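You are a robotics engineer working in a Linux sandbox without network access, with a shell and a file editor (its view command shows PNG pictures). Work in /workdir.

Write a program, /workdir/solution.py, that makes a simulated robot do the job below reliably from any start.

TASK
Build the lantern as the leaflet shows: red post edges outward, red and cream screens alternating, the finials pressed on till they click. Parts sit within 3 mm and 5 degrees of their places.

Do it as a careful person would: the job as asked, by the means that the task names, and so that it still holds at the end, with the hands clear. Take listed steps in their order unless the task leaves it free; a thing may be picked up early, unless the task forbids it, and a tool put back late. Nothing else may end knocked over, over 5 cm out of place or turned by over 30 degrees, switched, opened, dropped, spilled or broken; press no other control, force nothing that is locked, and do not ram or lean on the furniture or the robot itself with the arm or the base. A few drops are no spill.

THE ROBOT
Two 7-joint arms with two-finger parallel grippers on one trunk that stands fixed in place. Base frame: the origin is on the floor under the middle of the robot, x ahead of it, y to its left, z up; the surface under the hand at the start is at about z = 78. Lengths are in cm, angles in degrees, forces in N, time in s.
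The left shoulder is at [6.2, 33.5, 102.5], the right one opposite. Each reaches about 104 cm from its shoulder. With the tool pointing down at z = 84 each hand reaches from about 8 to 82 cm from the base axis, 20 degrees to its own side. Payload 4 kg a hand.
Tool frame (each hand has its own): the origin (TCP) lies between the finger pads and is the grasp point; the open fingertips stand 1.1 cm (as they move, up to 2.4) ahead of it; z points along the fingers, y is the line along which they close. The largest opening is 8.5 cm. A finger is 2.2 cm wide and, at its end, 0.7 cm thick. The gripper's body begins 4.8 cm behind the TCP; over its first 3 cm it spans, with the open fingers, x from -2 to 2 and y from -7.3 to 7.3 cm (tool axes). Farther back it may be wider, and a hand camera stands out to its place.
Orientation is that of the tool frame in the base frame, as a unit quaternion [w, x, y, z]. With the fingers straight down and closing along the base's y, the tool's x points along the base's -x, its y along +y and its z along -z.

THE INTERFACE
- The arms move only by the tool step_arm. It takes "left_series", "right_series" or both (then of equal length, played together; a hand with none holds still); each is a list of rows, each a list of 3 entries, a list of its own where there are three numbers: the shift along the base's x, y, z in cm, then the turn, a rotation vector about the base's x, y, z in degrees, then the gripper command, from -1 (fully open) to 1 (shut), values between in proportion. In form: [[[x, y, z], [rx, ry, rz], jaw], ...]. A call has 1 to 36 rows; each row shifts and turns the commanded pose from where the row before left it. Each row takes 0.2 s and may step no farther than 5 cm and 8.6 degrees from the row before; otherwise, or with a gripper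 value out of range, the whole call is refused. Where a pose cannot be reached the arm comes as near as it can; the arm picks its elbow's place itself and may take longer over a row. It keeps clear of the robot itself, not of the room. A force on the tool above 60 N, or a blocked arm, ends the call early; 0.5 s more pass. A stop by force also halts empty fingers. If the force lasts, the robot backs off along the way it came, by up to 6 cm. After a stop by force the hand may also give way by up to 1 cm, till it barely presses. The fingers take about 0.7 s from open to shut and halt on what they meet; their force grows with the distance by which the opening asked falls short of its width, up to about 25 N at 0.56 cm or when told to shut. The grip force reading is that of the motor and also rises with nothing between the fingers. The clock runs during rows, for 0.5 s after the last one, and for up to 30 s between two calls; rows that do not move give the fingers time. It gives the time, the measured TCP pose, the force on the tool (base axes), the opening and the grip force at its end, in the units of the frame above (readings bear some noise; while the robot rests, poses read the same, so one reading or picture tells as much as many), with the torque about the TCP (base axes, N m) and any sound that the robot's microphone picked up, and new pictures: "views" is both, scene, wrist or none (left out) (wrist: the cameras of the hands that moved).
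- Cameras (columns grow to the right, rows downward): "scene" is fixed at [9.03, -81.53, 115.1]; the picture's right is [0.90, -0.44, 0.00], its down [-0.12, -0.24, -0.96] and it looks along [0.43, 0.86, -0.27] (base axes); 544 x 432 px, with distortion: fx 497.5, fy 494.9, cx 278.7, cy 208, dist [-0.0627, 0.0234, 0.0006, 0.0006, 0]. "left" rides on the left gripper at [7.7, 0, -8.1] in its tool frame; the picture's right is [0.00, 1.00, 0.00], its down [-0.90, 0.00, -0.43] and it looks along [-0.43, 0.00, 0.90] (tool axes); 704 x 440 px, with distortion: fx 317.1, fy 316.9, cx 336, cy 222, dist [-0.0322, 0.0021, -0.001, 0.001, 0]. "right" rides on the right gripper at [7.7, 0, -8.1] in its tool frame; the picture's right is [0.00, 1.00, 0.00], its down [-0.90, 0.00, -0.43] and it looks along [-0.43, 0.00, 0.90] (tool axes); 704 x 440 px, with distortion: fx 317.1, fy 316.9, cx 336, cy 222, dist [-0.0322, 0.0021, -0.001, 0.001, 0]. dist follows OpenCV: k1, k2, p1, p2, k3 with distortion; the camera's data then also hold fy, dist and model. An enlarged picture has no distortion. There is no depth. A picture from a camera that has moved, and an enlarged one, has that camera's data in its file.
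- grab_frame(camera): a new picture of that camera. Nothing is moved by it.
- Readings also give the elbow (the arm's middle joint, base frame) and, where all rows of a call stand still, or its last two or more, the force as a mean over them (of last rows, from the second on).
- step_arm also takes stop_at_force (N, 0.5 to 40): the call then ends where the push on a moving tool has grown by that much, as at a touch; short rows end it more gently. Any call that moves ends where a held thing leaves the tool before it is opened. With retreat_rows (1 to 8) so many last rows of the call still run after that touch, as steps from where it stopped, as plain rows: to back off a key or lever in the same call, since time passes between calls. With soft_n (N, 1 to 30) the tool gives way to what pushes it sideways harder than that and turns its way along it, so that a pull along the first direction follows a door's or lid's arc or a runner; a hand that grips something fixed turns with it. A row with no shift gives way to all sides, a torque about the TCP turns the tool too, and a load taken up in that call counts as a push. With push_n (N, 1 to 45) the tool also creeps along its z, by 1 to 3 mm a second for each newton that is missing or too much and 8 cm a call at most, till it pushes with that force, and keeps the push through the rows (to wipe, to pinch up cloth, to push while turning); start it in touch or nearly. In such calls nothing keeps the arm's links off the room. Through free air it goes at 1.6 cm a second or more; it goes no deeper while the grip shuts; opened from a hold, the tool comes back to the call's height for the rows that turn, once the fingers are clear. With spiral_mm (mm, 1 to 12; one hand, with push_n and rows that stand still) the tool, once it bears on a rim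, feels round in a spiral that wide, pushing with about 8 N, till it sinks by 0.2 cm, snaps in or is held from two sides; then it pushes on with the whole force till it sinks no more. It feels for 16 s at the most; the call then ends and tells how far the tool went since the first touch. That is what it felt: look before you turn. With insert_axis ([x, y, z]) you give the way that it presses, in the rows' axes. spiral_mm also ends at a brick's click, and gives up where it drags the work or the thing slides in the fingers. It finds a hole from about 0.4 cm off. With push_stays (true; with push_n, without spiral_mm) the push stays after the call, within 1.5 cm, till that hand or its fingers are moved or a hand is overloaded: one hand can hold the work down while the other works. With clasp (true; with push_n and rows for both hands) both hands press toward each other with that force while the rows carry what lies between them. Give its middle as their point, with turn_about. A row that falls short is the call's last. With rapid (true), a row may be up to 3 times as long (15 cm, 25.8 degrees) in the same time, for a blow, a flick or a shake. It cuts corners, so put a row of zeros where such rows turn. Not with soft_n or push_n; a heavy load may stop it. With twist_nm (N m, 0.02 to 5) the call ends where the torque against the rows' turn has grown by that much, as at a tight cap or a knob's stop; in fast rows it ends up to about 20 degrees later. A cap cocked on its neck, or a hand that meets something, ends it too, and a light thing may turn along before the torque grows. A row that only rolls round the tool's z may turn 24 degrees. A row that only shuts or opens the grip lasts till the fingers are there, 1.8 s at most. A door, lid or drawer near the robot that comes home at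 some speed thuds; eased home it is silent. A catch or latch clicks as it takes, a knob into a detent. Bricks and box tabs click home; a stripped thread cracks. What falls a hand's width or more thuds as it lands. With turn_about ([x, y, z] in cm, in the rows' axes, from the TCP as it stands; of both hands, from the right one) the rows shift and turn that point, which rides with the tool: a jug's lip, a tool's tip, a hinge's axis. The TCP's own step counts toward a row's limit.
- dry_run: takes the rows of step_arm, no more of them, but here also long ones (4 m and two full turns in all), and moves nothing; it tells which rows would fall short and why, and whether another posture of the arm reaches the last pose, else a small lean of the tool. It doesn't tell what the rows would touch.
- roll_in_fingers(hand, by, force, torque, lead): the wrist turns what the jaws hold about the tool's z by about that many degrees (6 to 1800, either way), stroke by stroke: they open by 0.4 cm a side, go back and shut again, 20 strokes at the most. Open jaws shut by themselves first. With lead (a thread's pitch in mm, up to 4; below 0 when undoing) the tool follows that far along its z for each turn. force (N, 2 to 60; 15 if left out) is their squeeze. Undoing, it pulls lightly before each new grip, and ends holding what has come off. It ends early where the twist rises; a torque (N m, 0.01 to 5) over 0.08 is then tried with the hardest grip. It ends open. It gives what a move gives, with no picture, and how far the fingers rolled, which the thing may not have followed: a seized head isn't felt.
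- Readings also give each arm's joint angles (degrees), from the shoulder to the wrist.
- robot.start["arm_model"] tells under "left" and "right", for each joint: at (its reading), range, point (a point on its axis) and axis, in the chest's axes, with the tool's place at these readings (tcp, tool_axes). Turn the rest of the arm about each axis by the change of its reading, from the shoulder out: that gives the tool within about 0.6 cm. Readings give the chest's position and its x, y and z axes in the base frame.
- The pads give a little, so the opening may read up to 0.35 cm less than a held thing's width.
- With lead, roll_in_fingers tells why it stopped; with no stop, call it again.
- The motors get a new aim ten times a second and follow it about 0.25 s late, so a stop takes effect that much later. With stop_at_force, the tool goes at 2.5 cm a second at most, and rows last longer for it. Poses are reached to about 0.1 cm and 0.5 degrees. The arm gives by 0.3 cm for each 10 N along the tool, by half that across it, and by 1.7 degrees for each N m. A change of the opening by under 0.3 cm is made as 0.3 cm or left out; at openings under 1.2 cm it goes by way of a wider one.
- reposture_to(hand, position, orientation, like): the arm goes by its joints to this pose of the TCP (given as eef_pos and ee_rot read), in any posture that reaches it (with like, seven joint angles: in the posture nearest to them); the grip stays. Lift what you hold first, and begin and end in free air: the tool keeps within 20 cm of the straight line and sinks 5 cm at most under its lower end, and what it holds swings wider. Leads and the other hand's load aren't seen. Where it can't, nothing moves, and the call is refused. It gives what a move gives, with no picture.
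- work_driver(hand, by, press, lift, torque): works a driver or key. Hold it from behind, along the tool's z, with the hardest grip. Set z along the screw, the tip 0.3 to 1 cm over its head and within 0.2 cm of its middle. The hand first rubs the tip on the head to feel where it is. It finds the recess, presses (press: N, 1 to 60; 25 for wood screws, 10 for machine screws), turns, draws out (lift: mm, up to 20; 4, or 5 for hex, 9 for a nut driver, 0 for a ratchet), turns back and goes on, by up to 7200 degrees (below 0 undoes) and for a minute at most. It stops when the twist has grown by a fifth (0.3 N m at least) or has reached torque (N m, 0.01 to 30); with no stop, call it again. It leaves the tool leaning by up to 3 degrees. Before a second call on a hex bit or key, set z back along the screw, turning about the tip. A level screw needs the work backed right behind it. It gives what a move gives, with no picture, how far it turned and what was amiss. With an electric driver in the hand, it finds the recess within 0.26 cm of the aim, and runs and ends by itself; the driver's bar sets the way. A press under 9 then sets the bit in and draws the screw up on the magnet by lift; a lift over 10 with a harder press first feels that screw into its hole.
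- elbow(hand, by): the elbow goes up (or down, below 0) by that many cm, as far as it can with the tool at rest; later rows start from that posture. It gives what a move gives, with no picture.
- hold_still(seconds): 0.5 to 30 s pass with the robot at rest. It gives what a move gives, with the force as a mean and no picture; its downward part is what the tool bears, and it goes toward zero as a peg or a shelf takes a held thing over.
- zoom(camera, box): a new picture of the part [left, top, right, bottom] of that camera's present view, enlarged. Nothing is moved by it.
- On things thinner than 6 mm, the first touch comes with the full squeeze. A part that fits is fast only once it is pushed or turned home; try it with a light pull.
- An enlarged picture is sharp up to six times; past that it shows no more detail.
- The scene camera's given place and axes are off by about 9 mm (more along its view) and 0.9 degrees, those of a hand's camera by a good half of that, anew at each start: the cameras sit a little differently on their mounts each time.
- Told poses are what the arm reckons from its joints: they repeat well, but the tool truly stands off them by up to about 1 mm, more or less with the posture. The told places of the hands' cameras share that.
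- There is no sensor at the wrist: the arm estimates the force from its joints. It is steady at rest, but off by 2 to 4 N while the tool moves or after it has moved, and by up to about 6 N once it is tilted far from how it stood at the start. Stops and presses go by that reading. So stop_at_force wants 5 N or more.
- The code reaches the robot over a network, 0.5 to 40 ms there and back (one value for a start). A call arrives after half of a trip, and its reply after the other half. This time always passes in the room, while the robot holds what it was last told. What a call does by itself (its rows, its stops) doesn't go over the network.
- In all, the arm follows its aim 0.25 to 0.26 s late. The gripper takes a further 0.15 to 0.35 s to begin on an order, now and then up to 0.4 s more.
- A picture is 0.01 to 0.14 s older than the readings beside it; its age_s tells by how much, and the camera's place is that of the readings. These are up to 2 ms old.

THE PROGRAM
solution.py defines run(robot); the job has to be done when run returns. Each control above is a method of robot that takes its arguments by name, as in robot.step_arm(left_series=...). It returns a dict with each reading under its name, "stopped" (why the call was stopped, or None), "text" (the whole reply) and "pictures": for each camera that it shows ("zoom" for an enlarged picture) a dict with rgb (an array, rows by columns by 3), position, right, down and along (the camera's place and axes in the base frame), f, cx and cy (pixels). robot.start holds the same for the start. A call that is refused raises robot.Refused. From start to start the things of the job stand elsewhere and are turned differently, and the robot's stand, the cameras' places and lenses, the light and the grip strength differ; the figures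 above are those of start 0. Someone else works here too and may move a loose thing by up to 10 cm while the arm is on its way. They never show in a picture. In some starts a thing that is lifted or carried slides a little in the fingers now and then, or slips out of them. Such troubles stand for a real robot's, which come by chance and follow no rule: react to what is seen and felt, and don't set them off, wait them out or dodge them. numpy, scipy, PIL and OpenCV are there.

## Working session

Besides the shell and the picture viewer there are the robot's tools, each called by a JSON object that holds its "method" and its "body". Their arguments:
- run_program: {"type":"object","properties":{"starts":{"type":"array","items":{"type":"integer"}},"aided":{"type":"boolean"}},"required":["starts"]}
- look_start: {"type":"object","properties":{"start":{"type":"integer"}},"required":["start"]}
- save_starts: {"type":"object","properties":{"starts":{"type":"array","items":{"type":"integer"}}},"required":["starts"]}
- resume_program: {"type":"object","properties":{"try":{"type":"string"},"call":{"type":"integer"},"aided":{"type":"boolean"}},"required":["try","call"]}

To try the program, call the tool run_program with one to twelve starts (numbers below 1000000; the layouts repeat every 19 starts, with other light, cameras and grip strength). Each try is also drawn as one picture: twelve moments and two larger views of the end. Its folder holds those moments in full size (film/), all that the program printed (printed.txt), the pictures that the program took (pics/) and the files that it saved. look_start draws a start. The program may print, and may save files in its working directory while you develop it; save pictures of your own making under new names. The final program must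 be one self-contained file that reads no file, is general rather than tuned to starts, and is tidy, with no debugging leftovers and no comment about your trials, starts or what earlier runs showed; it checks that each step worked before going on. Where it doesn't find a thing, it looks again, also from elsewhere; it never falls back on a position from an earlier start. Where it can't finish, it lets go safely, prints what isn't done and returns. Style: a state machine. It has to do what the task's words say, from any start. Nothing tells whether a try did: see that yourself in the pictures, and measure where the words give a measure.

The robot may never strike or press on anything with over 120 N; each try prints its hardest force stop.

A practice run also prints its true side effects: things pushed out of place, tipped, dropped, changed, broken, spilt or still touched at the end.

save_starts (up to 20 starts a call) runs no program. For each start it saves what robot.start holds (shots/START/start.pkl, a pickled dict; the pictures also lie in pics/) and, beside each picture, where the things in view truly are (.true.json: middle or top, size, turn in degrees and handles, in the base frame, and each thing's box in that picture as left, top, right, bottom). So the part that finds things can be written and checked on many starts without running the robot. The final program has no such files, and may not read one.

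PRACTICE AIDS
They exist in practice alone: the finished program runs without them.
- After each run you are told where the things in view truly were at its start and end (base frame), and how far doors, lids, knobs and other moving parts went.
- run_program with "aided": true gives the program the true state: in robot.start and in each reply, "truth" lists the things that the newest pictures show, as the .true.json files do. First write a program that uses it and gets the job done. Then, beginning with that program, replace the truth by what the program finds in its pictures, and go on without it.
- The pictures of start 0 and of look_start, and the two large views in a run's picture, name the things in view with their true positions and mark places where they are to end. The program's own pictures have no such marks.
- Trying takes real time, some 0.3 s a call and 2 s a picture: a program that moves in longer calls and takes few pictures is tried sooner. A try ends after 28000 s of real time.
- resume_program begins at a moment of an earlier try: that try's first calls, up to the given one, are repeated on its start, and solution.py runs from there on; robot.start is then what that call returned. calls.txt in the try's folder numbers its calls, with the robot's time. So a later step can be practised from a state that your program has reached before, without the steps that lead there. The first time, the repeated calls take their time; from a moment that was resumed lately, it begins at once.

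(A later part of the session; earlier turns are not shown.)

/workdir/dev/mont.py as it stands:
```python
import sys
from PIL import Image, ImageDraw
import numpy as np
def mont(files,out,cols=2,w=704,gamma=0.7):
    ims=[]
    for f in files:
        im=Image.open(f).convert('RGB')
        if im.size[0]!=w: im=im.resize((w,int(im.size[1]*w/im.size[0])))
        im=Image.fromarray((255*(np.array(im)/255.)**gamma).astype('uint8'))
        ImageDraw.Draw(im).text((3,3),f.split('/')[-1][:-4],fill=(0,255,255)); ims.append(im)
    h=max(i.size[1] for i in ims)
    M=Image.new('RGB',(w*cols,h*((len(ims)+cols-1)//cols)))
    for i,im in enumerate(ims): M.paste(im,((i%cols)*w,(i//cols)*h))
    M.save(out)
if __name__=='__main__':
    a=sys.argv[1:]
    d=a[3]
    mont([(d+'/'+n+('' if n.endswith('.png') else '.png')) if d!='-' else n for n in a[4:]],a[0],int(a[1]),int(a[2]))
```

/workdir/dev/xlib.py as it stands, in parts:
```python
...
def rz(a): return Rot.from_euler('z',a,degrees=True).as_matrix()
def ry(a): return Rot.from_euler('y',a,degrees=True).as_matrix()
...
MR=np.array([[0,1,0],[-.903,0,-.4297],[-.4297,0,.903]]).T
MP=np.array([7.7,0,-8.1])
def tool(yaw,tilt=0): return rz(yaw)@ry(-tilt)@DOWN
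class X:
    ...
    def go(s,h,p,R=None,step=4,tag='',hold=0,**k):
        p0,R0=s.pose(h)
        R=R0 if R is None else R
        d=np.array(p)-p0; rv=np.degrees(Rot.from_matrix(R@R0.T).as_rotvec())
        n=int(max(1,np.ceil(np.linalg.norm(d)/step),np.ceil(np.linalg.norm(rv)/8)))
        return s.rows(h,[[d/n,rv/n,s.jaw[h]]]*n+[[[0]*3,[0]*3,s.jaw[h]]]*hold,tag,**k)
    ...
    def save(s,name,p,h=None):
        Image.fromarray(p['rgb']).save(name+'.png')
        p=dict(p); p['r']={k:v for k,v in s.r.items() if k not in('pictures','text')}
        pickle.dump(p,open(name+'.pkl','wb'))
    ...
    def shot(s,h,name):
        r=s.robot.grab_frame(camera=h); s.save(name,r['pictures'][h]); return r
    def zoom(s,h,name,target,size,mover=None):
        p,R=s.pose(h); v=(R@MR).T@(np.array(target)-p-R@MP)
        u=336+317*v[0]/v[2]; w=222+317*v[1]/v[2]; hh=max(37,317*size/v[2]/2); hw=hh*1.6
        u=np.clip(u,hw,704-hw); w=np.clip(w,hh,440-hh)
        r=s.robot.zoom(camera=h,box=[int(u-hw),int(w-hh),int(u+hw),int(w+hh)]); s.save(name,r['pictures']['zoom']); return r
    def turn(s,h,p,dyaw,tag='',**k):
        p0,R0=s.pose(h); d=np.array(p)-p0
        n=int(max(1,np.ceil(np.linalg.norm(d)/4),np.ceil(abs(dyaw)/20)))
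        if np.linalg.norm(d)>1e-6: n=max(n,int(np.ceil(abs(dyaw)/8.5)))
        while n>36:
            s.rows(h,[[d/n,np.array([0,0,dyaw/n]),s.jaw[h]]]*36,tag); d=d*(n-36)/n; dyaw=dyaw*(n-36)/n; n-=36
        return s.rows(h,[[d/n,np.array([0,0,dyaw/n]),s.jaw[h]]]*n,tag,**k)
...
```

{"method": "resume_program", "body": {"try": "006_start0", "call": 235, "aided": true}}

```text
start 0: the program ran to its end; ended at 388 s after 23 calls; force stops 0; side effects: none; picture: runs/007_start0/film.png
truly, at the start (base frame, cm): lantern base middle [44.6, -2.9, 79.3], turned 13.0 degrees; battery candle middle [39.5, 8.4, 80.0], turned -16.0 degrees; top ring middle [40.1, -27.8, 80.5], turned -95.0 degrees; lantern post middle [48.0, 32.1, 86.7], turned -90.0 degrees; lantern screen middle [52.1, -34.0, 84.7], turned -95.0 degrees; lantern post middle [48.0, 25.1, 86.7], turned -90.0 degrees; lantern screen middle [52.9, -23.6, 84.7], turned -95.0 degrees; lantern post middle [48.0, 18.1, 86.7], turned -90.0 degrees; lantern screen middle [57.4, -24.0, 84.7], turned -95.0 degrees; lantern post middle [55.0, 32.1, 86.7], turned -90.0 degrees; lantern screen middle [56.6, -34.3, 84.7], turned -95.0 degrees; lantern post middle [55.0, 25.1, 86.7], turned -90.0 degrees; lantern screen middle [61.1, -34.7, 84.7], turned -95.0 degrees; lantern post middle [55.0, 18.1, 86.7], turned -90.0 degrees; lantern screen middle [61.9, -24.3, 84.7], turned -95.0 degrees; brass finial middle [32.2, 19.0, 79.7], turned -72.0 degrees
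truly, at the end (base frame, cm): lantern base middle [44.6, -2.9, 79.3], turned 13.0 degrees; battery candle middle [39.5, 8.4, 80.0], turned -16.0 degrees; top ring middle [44.5, -2.9, 93.2], turned -107.0 degrees; lantern post middle [46.9, 4.5, 87.1], turned 73.0 degrees; lantern screen middle [49.6, 1.7, 86.6], turned -47.0 degrees; lantern post middle [52.2, -1.1, 87.0], turned 13.0 degrees; lantern screen middle [43.0, 3.8, 86.6], turned -168.0 degrees; lantern post middle [50.0, -8.7, 87.0], turned -47.0 degrees; lantern post middle [39.2, 2.8, 87.0], turned 133.0 degrees; lantern screen middle [39.6, -7.7, 86.6], turned -47.0 degrees; lantern post middle [36.9, -4.7, 87.0], turned -167.0 degrees; lantern screen middle [46.1, -9.7, 86.6], turned -167.0 degrees; lantern post middle [42.3, -10.4, 87.1], turned -107.0 degrees; brass finial middle [46.9, 4.7, 95.0], turned 89.0 degrees; brass finial middle [42.2, 34.7, 79.7], turned -2.0 degrees; brass finial middle [44.1, 23.4, 79.7], turned 0.0 degrees
s asked; the commanded pose now lies on the row's line, as far along as the tool got"]
push t 372.1 left [46.94, 4.46, 98.72] [-0.002, 0.819, -0.574, 0.0] F [-0.9, 0.3, 3.0] T [-0.03, 0.0, 0.12] o 0.0 14.9 q [17.5, 31.6, -29.1, 79.0, 15.6, 73.4, 22.6] STOP None
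push t 373.2 left [46.95, 4.45, 98.71] [-0.002, 0.819, -0.574, 0.0] F [-1.0, 0.3, 4.7] T [-0.01, -0.02, 0.11] o 0.0 14.5 q [17.5, 31.6, -29.1, 79.0, 15.6, 73.3, 22.6] STOP None
push t 374.3 left [46.94, 4.44, 98.7] [-0.002, 0.819, -0.574, 0.002] F [-0.8, 0.2, 7.7] T [0.05, 0.04, 0.08] o 0.0 14.7 q [17.5, 31.5, -29.1, 79.2, 15.6, 73.1, 22.5] STOP None
push t 375.4 left [46.94, 4.44, 98.7] [-0.002, 0.819, -0.574, 0.002] F [-0.8, 0.3, 7.8] T [0.04, 0.05, 0.08] o 0.0 14.9 q [17.5, 31.5, -29.1, 79.2, 15.6, 73.1, 22.5] STOP None
push t 376.5 left [47.02, 4.43, 98.68] [-0.002, 0.819, -0.574, 0.003] F [-1.0, 0.2, 10.8] T [0.07, 0.03, 0.1] o 0.0 15.2 q [17.5, 31.5, -29.1, 79.2, 15.7, 73.0, 22.6] STOP None
push t 377.6 left [47.0, 4.41, 98.67] [-0.002, 0.819, -0.574, 0.003] F [-1.2, 0.4, 12.6] T [0.07, 0.01, 0.09] o 0.0 14.6 q [17.5, 31.4, -29.1, 79.3, 15.7, 72.9, 22.5] STOP None
push t 378.7 left [47.03, 4.44, 98.67] [-0.003, 0.819, -0.574, 0.004] F [-1.5, 0.3, 14.0] T [0.07, 0.01, 0.09] o 0.0 15.1 q [17.4, 31.4, -29.1, 79.4, 15.7, 72.8, 22.6] STOP None
push t 379.8 left [47.01, 4.37, 98.58] [-0.003, 0.819, -0.574, 0.004] F [-1.4, 0.8, 14.5] T [0.06, 0.03, 0.08] o 0.0 15.3 q [17.6, 31.5, -29.1, 79.4, 15.7, 72.7, 22.5] STOP None
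    >> ['heard: snap']
push t 380.9 left [47.05, 4.4, 98.57] [-0.002, 0.819, -0.574, 0.005] F [-1.5, 0.8, 15.7] T [0.04, 0.03, 0.1] o 0.0 14.8 q [17.5, 31.5, -29.0, 79.4, 15.7, 72.6, 22.5] STOP None
push t 382.0 left [47.0, 4.38, 98.57] [-0.003, 0.819, -0.574, 0.005] F [-1.1, 0.7, 17.2] T [0.11, 0.08, 0.09] o 0.0 15.2 q [17.5, 31.4, -29.1, 79.6, 15.7, 72.4, 22.4] STOP None
 t 383.3 left [46.88, 4.55, 101.51] [-0.001, 0.819, -0.574, 0.0] F [-0.8, 0.5, -0.4] T [-0.03, 0.07, 0.05] o 0.0 18.5 q [17.5, 30.3, -29.3, 75.6, 14.8, 77.8, 23.5] STOP None
   TRUTH brass finial [46.9, 4.7, 95.0] 89.0 0
   TRUTH brass finial [42.2, 34.7, 79.7] -2.0 90
 t 386.3 right [39.97, -25.01, 105.03] [-0.002, -0.001, 1.0, 0.004] F [1.8, -0.9, -1.0] T [0.21, 0.33, -0.18] o 5.57 0.1 q [-46.4, 28.1, -87.7, 97.5, 27.9, 82.1, 135.1] STOP None
 t 387.8 left [37.96, 20.05, 105.03] [0.002, 0.819, -0.574, 0.002] F [-0.5, 0.3, 0.1] T [-0.14, -0.06, 0.02] o 0.0 18.3 q [-4.2, 7.2, -29.2, 99.2, 3.4, 74.4, 44.3] STOP None
```

```bash
cd /workdir; sed 's/q \[[^]]*\]//; s/(left hand).*//' runs/007_start0/printed.txt | cut -c1-400 | sed -n 5,50p | grep -v -e ^right_ -e ^chest; python3 dev/mont.py /tmp/a.png 3 500 runs/007_start0 side side2 side3
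```

```text
ins t 370.9 left [46.94, 4.46, 98.74] [-0.001, 0.819, -0.574, 0.0] F [-1.1, 0.1, 1.3] T [-0.01, -0.02, 0.12] o 0.0 15.2  STOP stopped in row 10 
    >> ["stopped in row 10 
push t 372.1 left [46.94, 4.46, 98.72] [-0.002, 0.819, -0.574, 0.0] F [-0.9, 0.3, 3.0] T [-0.03, 0.0, 0.12] o 0.0 14.9  STOP None
push t 373.2 left [46.95, 4.45, 98.71] [-0.002, 0.819, -0.574, 0.0] F [-1.0, 0.3, 4.7] T [-0.01, -0.02, 0.11] o 0.0 14.5  STOP None
push t 374.3 left [46.94, 4.44, 98.7] [-0.002, 0.819, -0.574, 0.002] F [-0.8, 0.2, 7.7] T [0.05, 0.04, 0.08] o 0.0 14.7  STOP None
push t 375.4 left [46.94, 4.44, 98.7] [-0.002, 0.819, -0.574, 0.002] F [-0.8, 0.3, 7.8] T [0.04, 0.05, 0.08] o 0.0 14.9  STOP None
push t 376.5 left [47.02, 4.43, 98.68] [-0.002, 0.819, -0.574, 0.003] F [-1.0, 0.2, 10.8] T [0.07, 0.03, 0.1] o 0.0 15.2  STOP None
push t 377.6 left [47.0, 4.41, 98.67] [-0.002, 0.819, -0.574, 0.003] F [-1.2, 0.4, 12.6] T [0.07, 0.01, 0.09] o 0.0 14.6  STOP None
push t 378.7 left [47.03, 4.44, 98.67] [-0.003, 0.819, -0.574, 0.004] F [-1.5, 0.3, 14.0] T [0.07, 0.01, 0.09] o 0.0 15.1  STOP None
push t 379.8 left [47.01, 4.37, 98.58] [-0.003, 0.819, -0.574, 0.004] F [-1.4, 0.8, 14.5] T [0.06, 0.03, 0.08] o 0.0 15.3  STOP None
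    >> ['heard: snap']
push t 380.9 left [47.05, 4.4, 98.57] [-0.002, 0.819, -0.574, 0.005] F [-1.5, 0.8, 15.7] T [0.04, 0.03, 0.1] o 0.0 14.8  STOP None
push t 382.0 left [47.0, 4.38, 98.57] [-0.003, 0.819, -0.574, 0.005] F [-1.1, 0.7, 17.2] T [0.11, 0.08, 0.09] o 0.0 15.2  STOP None
 t 383.3 left [46.88, 4.55, 101.51] [-0.001, 0.819, -0.574, 0.0] F [-0.8, 0.5, -0.4] T [-0.03, 0.07, 0.05] o 0.0 18.5  STOP None
   TRUTH brass finial [46.9, 4.7, 95.0] 89.0 0
   TRUTH brass finial [42.2, 34.7, 79.7] -2.0 90
 t 386.3 right [39.97, -25.01, 105.03] [-0.002, -0.001, 1.0, 0.004] F [1.8, -0.9, -1.0] T [0.21, 0.33, -0.18] o 5.57 0.1  STOP None
 t 387.8 left [37.96, 20.05, 105.03] [0.002, 0.819, -0.574, 0.002] F [-0.5, 0.3, 0.1] T [-0.14, -0.06, 0.02] o 0.0 18.3  STOP None
```

View /tmp/a.png

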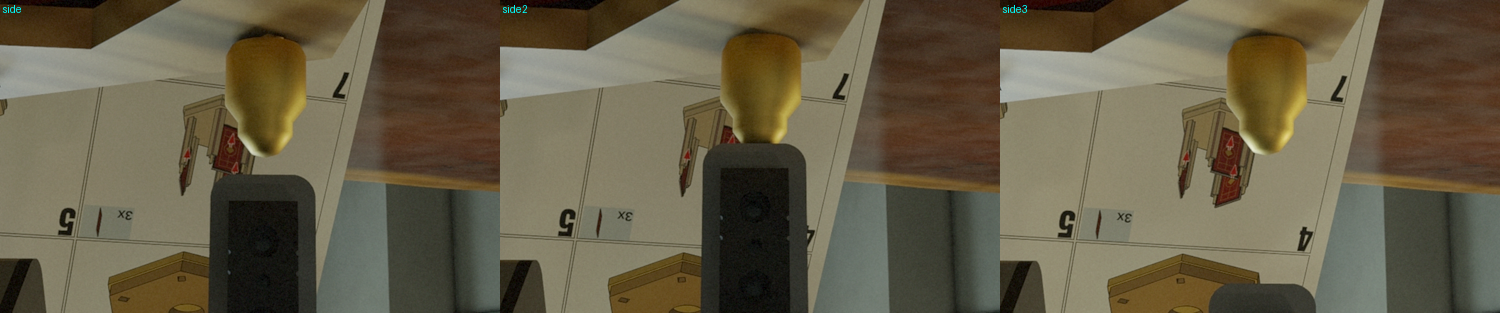

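```bash
cd /workdir; df -h . | tail -1
cat > dev/e6.py <<'EOF'
def run(robot):
    x=X(robot); L='left'; Rr='right'
    T=robot.start['truth']
    T=robot.grab_frame(camera='scene')['truth']+T
    g=lambda n:[a for a in T if n in a['name']]
    b=np.array(g('base')[0]['centre'])+[0,0,1.4]; rg=np.array(g('ring')[0]['centre'])+[0,0,.5]
    P=np.unique([a['centre'] for a in g('post')],axis=0).mean(0); cd=np.array(g('candle')[0]['centre'])
    x.go(Rr,[40,-27,113],tool(0),hold=1); x.go(L,[40,16,113],tool(0),hold=1)
    x.shot(L,'sL'); x.shot(Rr,'sR')
    r=robot.zoom(camera=L,box=[0,0,704,440]); x.save('sLz',r['pictures']['zoom'])
    # finial area
    t=np.array([P[0]-13,P[1]-1,79.5])
    x.go(L,[t[0]+1,t[1],103],tool(0,-20),hold=1); x.shot(L,'fin'); x.zoom(L,'finz',t,22)
    x.go(L,[t[0]+3,t[1]-12,104],tool(0,-10),hold=1); x.shot(L,'cand'); x.zoom(L,'candz',cd,14)
    x.go(L,[35,35,112],tool(0))
    # calibration on ring, right hand
    y=0
    for i,(yaw,tilt,d) in enumerate([(0,0,30),(-90,0,32),(-180,0,32),(-270,0,32),(-180,-22,28)]):
        R=tool(yaw,tilt); c=rg-d*(R@MR[:,2]); p=c-R@MP
        x.turn(Rr,p,yaw-y); y=yaw
        x.go(Rr,p,R,hold=1); x.shot(Rr,'cR%d'%i)
    x.zoom(Rr,'cR4z',rg,20)
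EOF
cat dev/xlib.py dev/e6.py > solution.py
```

```text
/dev/vda        252G  1.7G   80G   2% /
```

{"method": "run_program", "body": {"starts": [0,1,2,3,4,5,6,7,9,10,11,13], "aided": true}}

```text
start 0: the program ran to its end; ended at 29 s after 29 calls; force stops 0; side effects: none; picture: runs/008_start0/film.png
truly, at the start (base frame, cm): lantern base middle [44.6, -2.9, 79.3], turned 13.0 degrees; battery candle middle [39.5, 8.4, 80.0], turned -16.0 degrees; top ring middle [40.1, -27.8, 80.5], turned -95.0 degrees; lantern post middle [48.0, 32.1, 86.7], turned -90.0 degrees; lantern screen middle [52.1, -34.0, 84.7], turned -95.0 degrees; lantern post middle [48.0, 25.1, 86.7], turned -90.0 degrees; lantern screen middle [52.9, -23.6, 84.7], turned -95.0 degrees; lantern post middle [48.0, 18.1, 86.7], turned -90.0 degrees; lantern screen middle [57.4, -24.0, 84.7], turned -95.0 degrees; lantern post middle [55.0, 32.1, 86.7], turned -90.0 degrees; lantern screen middle [56.6, -34.3, 84.7], turned -95.0 degrees; lantern post middle [55.0, 25.1, 86.7], turned -90.0 degrees; lantern screen middle [61.1, -34.7, 84.7], turned -95.0 degrees; lantern post middle [55.0, 18.1, 86.7], turned -90.0 degrees; lantern screen middle [61.9, -24.3, 84.7], turned -95.0 degrees; brass finial middle [32.2, 19.0, 79.7], turned -72.0 degrees
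truly, at the end (base frame, cm): lantern base middle [44.6, -2.9, 79.3], turned 13.0 degrees; battery candle middle [39.5, 8.4, 80.0], turned -16.0 degrees; top ring middle [40.1, -27.8, 80.5], turned -95.0 degrees; lantern post middle [48.0, 32.1, 86.7], turned -90.0 degrees; lantern screen middle [52.1, -34.0, 84.7], turned -95.0 degrees; lantern post middle [48.0, 25.1, 86.7], turned -90.0 degrees; lantern screen middle [52.9, -23.6, 84.7], turned -95.0 degrees; lantern post middle [48.0, 18.1, 86.7], turned -90.0 degrees; lantern screen middle [57.4, -24.0, 84.7], turned -95.0 degrees; lantern post middle [55.0, 32.1, 86.7], turned -90.0 degrees; lantern screen middle [56.6, -34.3, 84.7], turned -95.0 degrees; lantern post middle [55.0, 25.1, 86.7], turned -90.0 degrees; lantern screen middle [61.1, -34.7, 84.7], turned -95.0 degrees; lantern post middle [55.0, 18.1, 86.7], turned -90.0 degrees; lantern screen middle [61.9, -24.3, 84.7], turned -95.0 degrees; brass finial middle [32.2, 19.0, 79.7], turned -72.0 degrees
-50.7, 17.8, -81.5, 85.3, 17.6, 91.8, 150.2] STOP None
 t 2.7 left [39.97, 16.01, 112.98] [0.001, 0.0, 1.0, -0.001] F [-0.1, 0.9, -0.6] T [-0.17, 0.06, 0.01] o 8.51 0.0 q [8.9, 10.0, -21.6, 80.8, 3.7, 89.8, 149.7] STOP None
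 t 4.7 left [39.54, 24.16, 103.01] [-0.174, 0.001, 0.985, 0.0] F [-0.9, 1.0, 0.4] T [-0.2, -0.09, 0.07] o 8.51 0.0 q [-1.2, 22.3, -18.0, 86.4, 1.2, 91.6, 163.2] STOP None
 t 6.6 left [41.5, 11.95, 104.01] [-0.086, 0.0, 0.996, 0.0] F [-0.6, 1.3, -0.6] T [-0.2, 0.1, 0.1] o 8.51 0.2 q [12.8, 23.1, -21.7, 81.2, 2.9, 85.6, 146.1] STOP None
 t 10.8 left [34.92, 35.02, 111.96] [-0.002, 0.0, 1.0, 0.001] F [-0.2, 0.5, -0.1] T [-0.04, 0.02, -0.09] o 8.51 0.0 q [-75.1, 30.7, -111.3, 94.6, 28.6, 96.9, 144.4] STOP None
 t 12.2 right [34.89, -27.83, 100.04] [0.001, 0.0, 1.0, 0.0] F [-0.4, -0.3, -0.7] T [0.08, -0.05, -0.13] o 8.51 0.0 q [-61.8, 16.4, -86.1, 112.7, 17.9, 67.1, 148.7] STOP None
 t 13.1 right [34.95, -27.74, 99.95] [0.001, 0.0, 1.0, 0.0] F [-0.8, -0.4, -1.0] T [0.11, -0.1, -0.07] o 8.51 0.1 q [-61.2, 16.5, -85.7, 112.8, 18.0, 66.9, 148.4] STOP None
 t 16.0 right [40.09, -21.86, 101.8] [-0.001, 0.708, 0.706, 0.0] F [0.3, -0.6, -1.7] T [0.16, -0.03, -0.07] o 8.51 0.0 q [-24.2, 15.0, -52.3, 100.9, 12.5, 70.2, 58.4] STOP None
 t 16.9 right [40.16, -21.74, 101.85] [-0.001, 0.706, 0.708, 0.001] F [0.3, -1.4, -1.4] T [0.31, -0.06, -0.06] o 8.51 0.2 q [-24.0, 15.2, -52.4, 100.7, 12.6, 70.3, 58.4] STOP None
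 t 19.7 right [46.09, -27.76, 101.85] [-0.002, 1.0, 0.003, -0.001] F [-1.1, -0.3, -2.4] T [0.03, -0.11, -0.04] o 8.51 0.1 q [-16.1, 17.5, -30.8, 93.6, 9.1, 71.4, -16.2] STOP None
 t 20.6 right [46.1, -27.8, 101.83] [0.004, 1.0, -0.001, 0.002] F [-1.2, -0.3, -2.0] T [0.02, -0.1, -0.04] o 8.51 0.0 q [-15.4, 17.4, -30.6, 93.8, 9.8, 71.3, -17.2] STOP None
 t 23.5 right [40.03, -33.8, 101.84] [-0.001, -0.706, 0.708, 0.0] F [-0.3, -1.0, -0.2] T [0.2, 0.11, -0.1] o 8.51 0.0 q [-13.2, 7.2, -13.2, 104.5, 1.9, 68.6, -90.8] STOP None
 t 24.4 right [40.07, -33.82, 101.79] [0.002, 0.708, -0.706, 0.001] F [-0.2, -1.6, -0.6] T [0.29, 0.13, -0.12] o 8.51 0.0 q [-13.2, 7.3, -13.3, 104.4, 2.0, 68.6, -90.6] STOP None
 t 27.3 right [37.69, -27.86, 98.5] [0.005, 1.0, 0.001, 0.0] F [-0.7, -1.3, -1.7] T [0.35, -0.13, -0.05] o 8.51 0.0 q [-12.4, 7.3, -24.5, 111.5, 4.1, 62.0, -13.6] STOP None
 t 28.6 right [37.74, -27.82, 98.68] [-0.002, 0.982, 0.002, 0.19] F [-1.3, -0.2, -1.8] T [0.03, -0.17, 0.04] o 8.51 0.1 q [-17.8, -8.1, -26.9, 129.4, -0.7, 36.3, -8.8] STOP None

start 1: the program ran to its end; ended at 30 s after 29 calls; force stops 0; side effects: none; picture: runs/008_start1/film.png
truly, at the start (base frame, cm): lantern base middle [52.5, -8.2, 79.3], turned 178.0 degrees; battery candle middle [37.8, 14.6, 82.8], turned -31.0 degrees; top ring middle [45.1, -33.3, 80.5], turned -93.0 degrees; lantern post middle [56.3, 28.2, 86.7], turned -100.0 degrees; lantern screen middle [57.3, -39.3, 84.7], turned -93.0 degrees; lantern post middle [55.1, 21.3, 86.7], turned -100.0 degrees; lantern screen middle [57.9, -28.9, 84.7], turned -93.0 degrees; lantern post middle [53.9, 14.4, 86.7], turned -100.0 degrees; lantern screen middle [62.4, -29.1, 84.7], turned -93.0 degrees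; lantern post middle [63.2, 27.0, 86.7], turned -100.0 degrees; lantern screen middle [61.8, -39.5, 84.7], turned -93.0 degrees; lantern post middle [62.0, 20.1, 86.7], turned -100.0 degrees; lantern screen middle [66.3, -39.8, 84.7], turned -93.0 degrees; lantern post middle [60.8, 13.2, 86.7], turned -100.0 degrees; lantern screen middle [66.9, -29.4, 84.7], turned -93.0 degrees; brass finial middle [51.3, 26.9, 79.7], turned -92.0 degrees
truly, at the end (base frame, cm): lantern base middle [52.5, -8.2, 79.3], turned 178.0 degrees; battery candle middle [37.8, 14.6, 82.8], turned -31.0 degrees; top ring middle [45.1, -33.3, 80.5], turned -93.0 degrees; lantern post middle [56.3, 28.2, 86.7], turned -100.0 degrees; lantern screen middle [57.3, -39.3, 84.7], turned -93.0 degrees; lantern post middle [55.1, 21.3, 86.7], turned -100.0 degrees; lantern screen middle [57.9, -28.9, 84.7], turned -93.0 degrees; lantern post middle [53.9, 14.4, 86.7], turned -100.0 degrees; lantern screen middle [62.4, -29.1, 84.7], turned -93.0 degrees; lantern post middle [63.2, 27.0, 86.7], turned -100.0 degrees; lantern screen middle [61.8, -39.5, 84.7], turned -93.0 degrees; lantern post middle [62.0, 20.1, 86.7], turned -100.0 degrees; lantern screen middle [66.3, -39.8, 84.7], turned -93.0 degrees; lantern post middle [60.8, 13.2, 86.7], turned -100.0 degrees; lantern screen middle [66.9, -29.4, 84.7], turned -93.0 degrees; brass finial middle [51.3, 26.9, 79.7], turned -92.0 degrees
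 q [-51.1, 24.5, -91.2, 85.3, 24.6, 94.6, 141.9] STOP None
 t 2.6 left [39.96, 16.04, 112.96] [0.001, 0.0, 1.0, -0.001] F [-0.9, 0.4, 0.3] T [-0.19, 0.11, -0.13] o 8.52 0.0 q [8.3, 10.1, -22.3, 80.8, 3.8, 89.7, 149.6] STOP None
 t 4.6 left [46.56, 19.73, 102.96] [-0.175, 0.002, 0.984, 0.0] F [-0.9, 3.2, 1.9] T [-0.61, -0.01, -0.01] o 8.52 0.1 q [3.8, 33.3, -19.7, 69.2, 3.3, 98.0, 157.9] STOP None
 t 6.4 left [48.54, 7.63, 104.01] [-0.087, -0.003, 0.996, 0.002] F [1.0, 2.0, -0.5] T [-0.37, 0.51, -0.21] o 8.52 0.2 q [17.5, 34.8, -20.8, 62.1, 6.1, 93.2, 143.9] STOP None
 t 11.8 left [35.09, 35.01, 112.04] [0.001, 0.002, 1.0, 0.0] F [0.5, 1.1, -0.9] T [-0.37, 0.26, -0.19] o 8.52 0.0 q [-95.5, 10.6, -102.8, 94.4, 10.4, 88.0, 172.3] STOP None
 t 13.1 right [39.9, -33.34, 99.98] [0.0, 0.0, 1.0, 0.002] F [-1.4, 1.9, -1.3] T [-0.14, -0.22, 0.08] o 8.52 0.1 q [-59.8, 32.5, -88.6, 106.1, 33.5, 75.7, 142.1] STOP None
 t 14.0 right [39.86, -33.34, 100.04] [0.001, 0.0, 1.0, 0.001] F [-0.7, 2.2, -0.8] T [-0.17, -0.14, 0.07] o 8.52 0.0 q [-59.8, 32.4, -88.7, 106.1, 33.5, 75.6, 142.1] STOP None
 t 16.9 right [45.21, -27.15, 101.83] [-0.001, 0.707, 0.708, -0.004] F [-0.1, -0.9, -0.6] T [0.31, -0.11, 0.1] o 8.52 0.2 q [-30.8, 22.6, -55.1, 94.1, 19.1, 73.9, 62.3] STOP None
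 t 17.8 right [45.12, -27.33, 101.72] [0.001, 0.706, 0.708, 0.001] F [0.8, 1.4, -0.9] T [-0.08, 0.04, 0.15] o 8.52 0.1 q [-31.6, 22.1, -55.4, 94.9, 18.9, 72.9, 62.7] STOP None
 t 20.7 right [51.16, -33.23, 101.86] [-0.001, 1.0, -0.001, 0.003] F [-0.6, -0.6, 1.3] T [0.16, -0.1, 0.17] o 8.52 0.1 q [-21.0, 23.7, -30.4, 85.3, 12.2, 73.9, -10.7] STOP None
 t 21.6 right [51.15, -33.36, 101.8] [0.001, 1.0, 0.0, -0.001] F [-0.4, -1.8, 0.0] T [0.36, -0.1, 0.24] o 8.52 0.0 q [-20.8, 24.0, -30.3, 84.9, 12.4, 74.5, -10.7] STOP None
 t 24.5 right [45.08, -39.3, 101.84] [0.0, -0.707, 0.707, 0.002] F [-0.2, 1.5, -1.9] T [-0.11, -0.11, 0.14] o 8.52 0.1 q [-18.9, 14.5, -12.0, 95.3, 3.0, 70.8, -83.8] STOP None
 t 25.4 right [45.09, -39.28, 101.81] [0.001, 0.708, -0.706, -0.002] F [0.7, 1.4, -2.0] T [-0.05, 0.03, 0.21] o 8.52 0.1 q [-18.8, 14.5, -12.0, 95.4, 3.1, 70.7, -83.7] STOP None
 t 28.2 right [42.66, -33.36, 98.43] [0.001, 1.0, 0.001, 0.0] F [-1.4, -0.2, -1.4] T [0.06, -0.26, 0.21] o 8.52 0.1 q [-25.2, 14.3, -30.3, 104.3, 8.1, 63.6, -7.9] STOP None
 t 29.6 right [42.72, -33.27, 98.6] [0.0, 0.982, -0.001, 0.19] F [-0.9, 0.7, -0.7] T [0.01, -0.31, 0.07] o 8.52 0.1 q [-31.6, -0.9, -30.0, 124.0, -1.7, 34.8, 2.7] STOP None

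start 2: the program ran to its end; ended at 28 s after 29 calls; force stops 0; side effects: none; picture: runs/008_start2/film.png
truly, at the start (base frame, cm): lantern base middle [41.6, -2.2, 79.3], turned 87.0 degrees; battery candle middle [42.4, 17.0, 82.8], turned -156.0 degrees; top ring middle [39.3, -26.0, 80.5], turned -91.0 degrees; lantern post middle [48.0, 32.2, 86.7], turned -90.0 degrees; lantern screen middle [51.7, -31.5, 84.7], turned -91.0 degrees; lantern post middle [48.0, 25.2, 86.7], turned -90.0 degrees; lantern screen middle [52.0, -21.1, 84.7], turned -91.0 degrees; lantern post middle [48.0, 18.2, 86.7], turned -90.0 degrees; lantern screen middle [56.5, -21.2, 84.7], turned -91.0 degrees; lantern post middle [55.0, 32.2, 86.7], turned -90.0 degrees; lantern screen middle [56.2, -31.6, 84.7], turned -91.0 degrees; lantern post middle [55.0, 25.2, 86.7], turned -90.0 degrees; lantern screen middle [60.7, -31.7, 84.7], turned -91.0 degrees; lantern post middle [55.0, 18.2, 86.7], turned -90.0 degrees; lantern screen middle [61.0, -21.3, 84.7], turned -91.0 degrees; brass finial middle [34.0, 33.5, 80.0], turned -90.0 degrees
truly, at the end (base frame, cm): lantern base middle [41.6, -2.2, 79.3], turned 87.0 degrees; battery candle middle [42.4, 17.0, 82.8], turned -156.0 degrees; top ring middle [39.3, -26.0, 80.5], turned -91.0 degrees; lantern post middle [48.0, 32.2, 86.7], turned -90.0 degrees; lantern screen middle [51.7, -31.5, 84.7], turned -91.0 degrees; lantern post middle [48.0, 25.2, 86.7], turned -90.0 degrees; lantern screen middle [52.0, -21.1, 84.7], turned -91.0 degrees; lantern post middle [48.0, 18.2, 86.7], turned -90.0 degrees; lantern screen middle [56.5, -21.2, 84.7], turned -91.0 degrees; lantern post middle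 [55.0, 32.2, 86.7], turned -90.0 degrees; lantern screen middle [56.2, -31.6, 84.7], turned -91.0 degrees; lantern post middle [55.0, 25.2, 86.7], turned -90.0 degrees; lantern screen middle [60.7, -31.7, 84.7], turned -91.0 degrees; lantern post middle [55.0, 18.2, 86.7], turned -90.0 degrees; lantern screen middle [61.0, -21.3, 84.7], turned -91.0 degrees; brass finial middle [34.0, 33.5, 80.0], turned -90.0 degrees
-50.6, 26.6, -93.9, 85.3, 26.7, 95.9, 139.1] STOP None
 t 2.3 left [39.98, 15.97, 112.99] [0.001, 0.0, 1.0, 0.0] F [0.1, -1.3, -1.2] T [0.14, 0.17, 0.0] o 8.52 0.1 q [-15.5, 15.7, -56.7, 80.0, 13.1, 91.1, 140.0] STOP None
 t 4.4 left [39.5, 24.29, 102.97] [-0.174, 0.001, 0.985, 0.001] F [0.1, -2.1, -0.7] T [0.41, 0.21, -0.22] o 8.52 0.0 q [-21.6, 29.8, -52.3, 85.7, 13.3, 93.4, 148.3] STOP None
 t 6.3 left [41.44, 12.12, 104.04] [-0.088, 0.0, 0.996, -0.002] F [0.9, 1.2, 0.5] T [-0.06, 0.06, 0.02] o 8.52 0.0 q [-4.7, 29.7, -52.0, 80.7, 15.8, 87.6, 133.5] STOP None
 t 10.0 left [35.09, 35.13, 112.07] [0.001, -0.002, 1.0, 0.001] F [-1.7, -0.2, -0.6] T [0.17, -0.06, -0.18] o 8.52 0.1 q [-95.9, 10.3, -102.6, 94.3, 10.1, 87.9, 172.5] STOP None
 t 11.3 right [34.09, -26.04, 99.97] [0.001, 0.0, 1.0, -0.001] F [-0.3, -0.4, -0.1] T [-0.02, -0.13, 0.15] o 8.52 0.1 q [-56.8, 27.4, -96.7, 113.3, 28.8, 72.5, 129.8] STOP None
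 t 12.2 right [34.09, -25.94, 100.01] [0.001, 0.0, 1.0, 0.0] F [-1.3, -1.0, 0.4] T [0.11, -0.22, 0.14] o 8.52 0.0 q [-56.9, 27.4, -96.8, 113.3, 28.7, 72.4, 129.8] STOP None
 t 15.1 right [39.34, -20.0, 101.8] [0.001, 0.707, 0.707, -0.001] F [-0.6, -0.4, -0.3] T [-0.13, -0.18, 0.06] o 8.52 0.1 q [-24.8, 16.8, -58.5, 100.9, 15.2, 70.8, 52.3] STOP None
 t 16.1 right [39.31, -19.99, 101.8] [0.001, 0.706, 0.708, 0.0] F [0.0, -1.4, 0.1] T [0.02, -0.04, 0.06] o 8.52 0.0 q [-24.9, 16.7, -58.7, 101.1, 15.2, 70.7, 52.5] STOP None
 t 19.0 right [45.3, -26.04, 101.7] [0.001, 1.0, 0.0, 0.002] F [0.0, 0.3, -0.5] T [-0.29, 0.0, 0.13] o 8.52 0.0 q [-17.1, 17.6, -35.8, 94.8, 10.9, 70.9, -20.9] STOP None
 t 19.9 right [45.37, -26.01, 101.83] [0.001, 1.0, 0.002, 0.003] F [-1.1, 0.2, -0.8] T [-0.33, -0.23, 0.04] o 8.52 0.3 q [-17.0, 17.6, -35.8, 94.6, 11.0, 71.1, -20.9] STOP None
 t 22.8 right [39.33, -32.01, 101.84] [0.001, -0.706, 0.708, -0.001] F [0.6, 1.0, 0.3] T [-0.22, 0.09, 0.04] o 8.52 0.1 q [-15.0, 6.4, -18.3, 105.5, 2.2, 68.4, -94.2] STOP None
 t 23.7 right [39.33, -32.01, 101.84] [0.001, 0.707, -0.707, 0.001] F [0.7, 1.3, 0.2] T [-0.26, 0.11, 0.05] o 8.52 0.1 q [-15.0, 6.4, -18.4, 105.5, 2.2, 68.5, -94.0] STOP None
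 t 26.7 right [36.84, -26.07, 98.51] [0.001, 1.0, 0.003, 0.0] F [0.2, 0.1, -0.4] T [-0.17, -0.05, -0.01] o 8.52 0.0 q [-18.0, 7.4, -34.0, 112.0, 4.9, 61.9, -17.7] STOP None
 t 28.0 right [36.87, -25.96, 98.63] [0.001, 0.982, 0.0, 0.191] F [0.0, -0.3, -0.6] T [-0.06, -0.05, -0.05] o 8.52 0.1 q [-19.1, -9.1, -32.8, 129.7, 0.8, 36.7, -14.8] STOP None

start 3: the program ran to its end; ended at 28 s after 29 calls; force stops 0; side effects: none; picture: runs/008_start3/film.png
truly, at the start (base frame, cm): lantern base middle [51.7, -0.9, 79.3], turned -95.0 degrees; battery candle middle [41.9, 21.9, 82.8], turned 146.0 degrees; top ring middle [40.1, -29.2, 80.5], turned -88.0 degrees; lantern post middle [48.0, 32.1, 86.7], turned -90.0 degrees; lantern screen middle [52.8, -33.9, 84.7], turned -88.0 degrees; lantern post middle [48.0, 25.1, 86.7], turned -90.0 degrees; lantern screen middle [52.4, -23.5, 84.7], turned -88.0 degrees; lantern post middle [48.0, 18.1, 86.7], turned -90.0 degrees; lantern screen middle [56.9, -23.3, 84.7], turned -88.0 degrees; lantern post middle [55.0, 32.1, 86.7], turned -90.0 degrees; lantern screen middle [57.3, -33.7, 84.7], turned -88.0 degrees; lantern post middle [55.0, 25.1, 86.7], turned -90.0 degrees; lantern screen middle [61.8, -33.6, 84.7], turned -88.0 degrees; lantern post middle [55.0, 18.1, 86.7], turned -90.0 degrees; lantern screen middle [61.4, -23.2, 84.7], turned -88.0 degrees; brass finial middle [33.8, 31.6, 79.7], turned -128.0 degrees
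truly, at the end (base frame, cm): lantern base middle [51.7, -0.9, 79.3], turned -95.0 degrees; battery candle middle [41.9, 21.9, 82.8], turned 146.0 degrees; top ring middle [40.1, -29.2, 80.5], turned -88.0 degrees; lantern post middle [48.0, 32.1, 86.7], turned -90.0 degrees; lantern screen middle [52.8, -33.9, 84.7], turned -88.0 degrees; lantern post middle [48.0, 25.1, 86.7], turned -90.0 degrees; lantern screen middle [52.4, -23.5, 84.7], turned -88.0 degrees; lantern post middle [48.0, 18.1, 86.7], turned -90.0 degrees; lantern screen middle [56.9, -23.3, 84.7], turned -88.0 degrees; lantern post middle [55.0, 32.1, 86.7], turned -90.0 degrees; lantern screen middle [57.3, -33.7, 84.7], turned -88.0 degrees; lantern post middle [55.0, 25.1, 86.7], turned -90.0 degrees; lantern screen middle [61.8, -33.6, 84.7], turned -88.0 degrees; lantern post middle [55.0, 18.1, 86.7], turned -90.0 degrees; lantern screen middle [61.4, -23.2, 84.7], turned -88.0 degrees; brass finial middle [33.8, 31.6, 79.7], turned -128.0 degrees
.0 q [-51.1, 23.6, -90.1, 85.3, 23.7, 94.3, 142.9] STOP None
 t 2.5 left [40.02, 15.99, 113.0] [0.001, 0.0, 1.0, -0.001] F [-0.3, -0.5, -0.7] T [0.13, -0.18, -0.02] o 8.51 0.0 q [1.7, 11.1, -31.1, 80.4, 5.7, 90.0, 147.7] STOP None
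 t 4.4 left [39.43, 24.18, 102.97] [-0.174, 0.001, 0.985, -0.001] F [0.8, -1.1, -0.2] T [0.22, 0.18, 0.05] o 8.51 0.0 q [-7.5, 23.5, -27.4, 86.3, 3.8, 91.7, 159.9] STOP None
 t 6.3 left [41.56, 11.99, 104.01] [-0.086, 0.0, 0.996, 0.001] F [-1.3, 0.6, -1.4] T [-0.08, -0.05, 0.11] o 8.51 0.0 q [7.5, 24.4, -30.1, 80.9, 6.3, 85.9, 142.9] STOP None
 t 10.2 left [34.94, 35.18, 112.0] [-0.001, -0.001, 1.0, -0.001] F [-1.0, -1.3, -1.0] T [0.13, -0.3, -0.1] o 8.51 0.1 q [-75.6, 30.8, -111.4, 94.5, 28.5, 96.8, 144.7] STOP None
 t 11.5 right [34.85, -29.27, 99.95] [0.001, 0.001, 1.0, 0.0] F [-0.1, 0.0, 0.4] T [0.0, -0.1, 0.06] o 8.51 0.1 q [-63.6, 25.9, -95.2, 113.2, 27.4, 71.4, 138.4] STOP None
 t 12.4 right [35.01, -29.13, 100.02] [0.001, 0.0, 1.0, 0.0] F [0.4, 0.1, -0.6] T [-0.03, 0.05, 0.06] o 8.51 0.1 q [-63.2, 25.9, -95.0, 112.9, 27.3, 71.6, 138.4] STOP None
 t 15.3 right [40.0, -23.16, 101.73] [0.0, 0.707, 0.707, 0.002] F [0.3, -0.6, -0.7] T [0.12, -0.1, 0.04] o 8.51 0.1 q [-30.7, 15.8, -58.4, 101.8, 14.2, 70.1, 58.4] STOP None
 t 16.2 right [40.12, -23.11, 101.82] [-0.001, 0.707, 0.708, -0.001] F [0.7, -0.1, -1.0] T [-0.1, 0.01, 0.12] o 8.51 0.0 q [-30.1, 16.3, -58.2, 101.1, 14.5, 70.9, 58.2] STOP None
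 t 19.1 right [46.19, -29.15, 101.85] [-0.003, 1.0, 0.001, -0.002] F [0.0, 0.4, -0.7] T [-0.18, 0.12, 0.06] o 8.51 0.0 q [-20.9, 18.3, -34.8, 93.5, 10.5, 71.7, -15.8] STOP None
 t 20.0 right [46.13, -29.27, 101.83] [0.002, 1.0, 0.002, 0.0] F [-0.1, 0.0, -0.9] T [-0.03, 0.06, 0.15] o 8.51 0.1 q [-20.7, 18.0, -34.8, 93.8, 11.0, 71.6, -16.0] STOP None
 t 22.9 right [40.07, -35.26, 101.78] [0.001, 0.708, -0.706, 0.0] F [1.3, -0.4, -1.5] T [0.19, 0.07, 0.04] o 8.51 0.0 q [-18.6, 7.5, -16.6, 104.3, 2.4, 68.6, -88.8] STOP None
 t 23.8 right [40.07, -35.27, 101.78] [0.001, 0.708, -0.706, 0.0] F [1.1, -0.2, -1.6] T [0.18, 0.09, 0.03] o 8.51 0.0 q [-18.6, 7.5, -16.6, 104.3, 2.5, 68.7, -88.7] STOP None
 t 26.7 right [37.66, -29.16, 98.6] [0.002, 1.0, 0.001, 0.001] F [0.7, -0.6, -0.3] T [0.05, 0.06, 0.07] o 8.51 0.0 q [-22.0, 7.5, -32.2, 111.6, 4.8, 62.0, -12.2] STOP None
 t 28.0 right [37.7, -29.2, 98.62] [-0.001, 0.981, -0.001, 0.192] F [0.4, -0.2, -1.4] T [0.04, -0.08, 0.14] o 8.51 0.0 q [-24.2, -9.0, -29.0, 130.0, -4.2, 35.9, -2.5] STOP None

start 4: the program ran to its end; ended at 31 s after 29 calls; force stops 0; side effects: none; picture: runs/008_start4/film.png
truly, at the start (base frame, cm): lantern base middle [47.3, -2.3, 79.3], turned 7.0 degrees; battery candle middle [41.2, 8.5, 80.6], turned 175.0 degrees; top ring middle [40.2, -25.5, 80.5], turned -94.0 degrees; lantern post middle [48.0, 32.1, 86.7], turned -90.0 degrees; lantern screen middle [52.3, -31.4, 84.7], turned -94.0 degrees; lantern post middle [48.0, 25.1, 86.7], turned -90.0 degrees; lantern screen middle [53.0, -21.1, 84.7], turned -94.0 degrees; lantern post middle [48.0, 18.1, 86.7], turned -90.0 degrees; lantern screen middle [57.5, -21.3, 84.7], turned -94.0 degrees; lantern post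 middle [55.0, 32.1, 86.7], turned -90.0 degrees; lantern screen middle [56.8, -31.7, 84.7], turned -94.0 degrees; lantern post middle [55.0, 25.1, 86.7], turned -90.0 degrees; lantern screen middle [61.3, -32.0, 84.7], turned -94.0 degrees; lantern post middle [55.0, 18.1, 86.7], turned -90.0 degrees; lantern screen middle [62.0, -21.6, 84.7], turned -94.0 degrees; brass finial middle [34.4, 35.7, 79.7], turned 109.0 degrees
truly, at the end (base frame, cm): lantern base middle [47.3, -2.3, 79.3], turned 7.0 degrees; battery candle middle [41.2, 8.5, 80.6], turned 175.0 degrees; top ring middle [40.2, -25.5, 80.5], turned -94.0 degrees; lantern post middle [48.0, 32.1, 86.7], turned -90.0 degrees; lantern screen middle [52.3, -31.4, 84.7], turned -94.0 degrees; lantern post middle [48.0, 25.1, 86.7], turned -90.0 degrees; lantern screen middle [53.0, -21.1, 84.7], turned -94.0 degrees; lantern post middle [48.0, 18.1, 86.7], turned -90.0 degrees; lantern screen middle [57.5, -21.3, 84.7], turned -94.0 degrees; lantern post middle [55.0, 32.1, 86.7], turned -90.0 degrees; lantern screen middle [56.8, -31.7, 84.7], turned -94.0 degrees; lantern post middle [55.0, 25.1, 86.7], turned -90.0 degrees; lantern screen middle [61.3, -32.0, 84.7], turned -94.0 degrees; lantern post middle [55.0, 18.1, 86.7], turned -90.0 degrees; lantern screen middle [62.0, -21.6, 84.7], turned -94.0 degrees; brass finial middle [34.4, 35.7, 79.7], turned 109.0 degrees
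7, 0.04] o 8.53 0.1 q [-51.2, 22.3, -88.4, 85.3, 22.4, 93.6, 144.5] STOP None
 t 2.9 left [40.02, 16.01, 113.01] [0.001, -0.001, 1.0, 0.0] F [1.0, -0.3, 0.6] T [-0.02, -0.05, 0.04] o 8.53 0.1 q [13.4, 9.7, -16.0, 80.8, 2.7, 89.8, 150.7] STOP None
 t 5.0 left [39.5, 24.09, 102.97] [-0.177, 0.001, 0.984, 0.0] F [0.8, 0.0, -0.2] T [0.18, -0.16, -0.02] o 8.53 0.1 q [2.7, 22.0, -12.4, 86.3, -0.6, 91.9, 165.1] STOP None
 t 7.0 left [41.5, 12.03, 104.03] [-0.085, 0.0, 0.996, 0.0] F [0.8, 0.3, 0.3] T [-0.14, 0.04, -0.01] o 8.53 0.0 q [17.3, 22.1, -14.6, 81.6, 0.4, 85.3, 148.7] STOP None
 t 12.2 left [35.02, 34.96, 112.02] [-0.001, -0.002, 1.0, -0.001] F [1.3, -1.4, -0.4] T [0.3, 0.08, -0.07] o 8.53 0.1 q [-74.6, 31.2, -111.5, 94.4, 28.9, 97.1, 143.5] STOP None
 t 13.6 right [34.98, -25.48, 100.02] [0.001, 0.0, 1.0, -0.001] F [-1.1, -0.9, 1.5] T [0.18, -0.09, 0.08] o 8.53 0.2 q [-54.7, 22.3, -89.5, 111.8, 24.0, 69.7, 136.4] STOP None
 t 14.5 right [35.08, -25.51, 99.97] [0.0, 0.0, 1.0, 0.001] F [-0.6, 0.0, 1.4] T [0.07, 0.05, 0.04] o 8.53 0.0 q [-54.7, 22.5, -89.4, 111.8, 24.1, 69.6, 136.5] STOP None
 t 17.5 right [40.3, -19.39, 101.83] [0.001, 0.709, 0.705, 0.001] F [-0.4, -1.2, -0.3] T [0.1, 0.05, 0.06] o 8.53 0.1 q [-20.3, 17.0, -53.8, 99.3, 14.6, 70.8, 52.7] STOP None
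 t 18.4 right [40.16, -19.47, 101.84] [-0.002, 0.705, 0.709, 0.0] F [-0.2, -1.2, 0.4] T [0.08, 0.07, 0.05] o 8.53 0.1 q [-20.7, 17.1, -54.0, 99.3, 14.3, 71.1, 53.5] STOP None
 t 21.4 right [46.21, -25.54, 101.77] [-0.002, 1.0, 0.001, 0.0] F [-1.1, -1.5, -0.2] T [0.11, -0.08, 0.12] o 8.53 0.0 q [-13.3, 18.3, -31.6, 92.9, 9.8, 71.5, -20.0] STOP None
 t 22.3 right [46.27, -25.49, 101.91] [0.002, 1.0, 0.002, 0.003] F [-0.8, -0.8, 0.4] T [0.03, -0.09, 0.09] o 8.53 0.0 q [-12.9, 18.2, -31.5, 92.8, 10.2, 71.6, -20.4] STOP None
 t 25.2 right [40.14, -31.54, 101.78] [0.0, 0.708, -0.707, 0.0] F [0.0, -1.2, 1.0] T [0.17, 0.09, 0.06] o 8.53 0.0 q [-10.2, 7.3, -14.1, 104.4, 1.9, 68.5, -94.4] STOP None
 t 26.2 right [40.26, -31.55, 101.78] [0.001, 0.709, -0.705, 0.0] F [0.5, -0.6, 0.9] T [0.1, 0.17, 0.08] o 8.53 0.1 q [-10.2, 7.5, -14.1, 104.2, 2.0, 68.6, -94.2] STOP None
 t 29.1 right [37.71, -25.54, 98.6] [0.003, 1.0, 0.002, 0.001] F [-0.1, -1.6, 1.2] T [0.18, 0.12, 0.11] o 8.53 0.1 q [-9.6, 8.0, -25.8, 110.7, 4.3, 62.1, -17.8] STOP None
 t 30.4 right [37.72, -25.5, 98.54] [0.001, 0.981, 0.0, 0.192] F [-0.7, -1.3, 0.1] T [0.07, -0.06, 0.15] o 8.53 0.1 q [-14.1, -7.0, -30.1, 128.8, 4.6, 36.2, -19.6] STOP None

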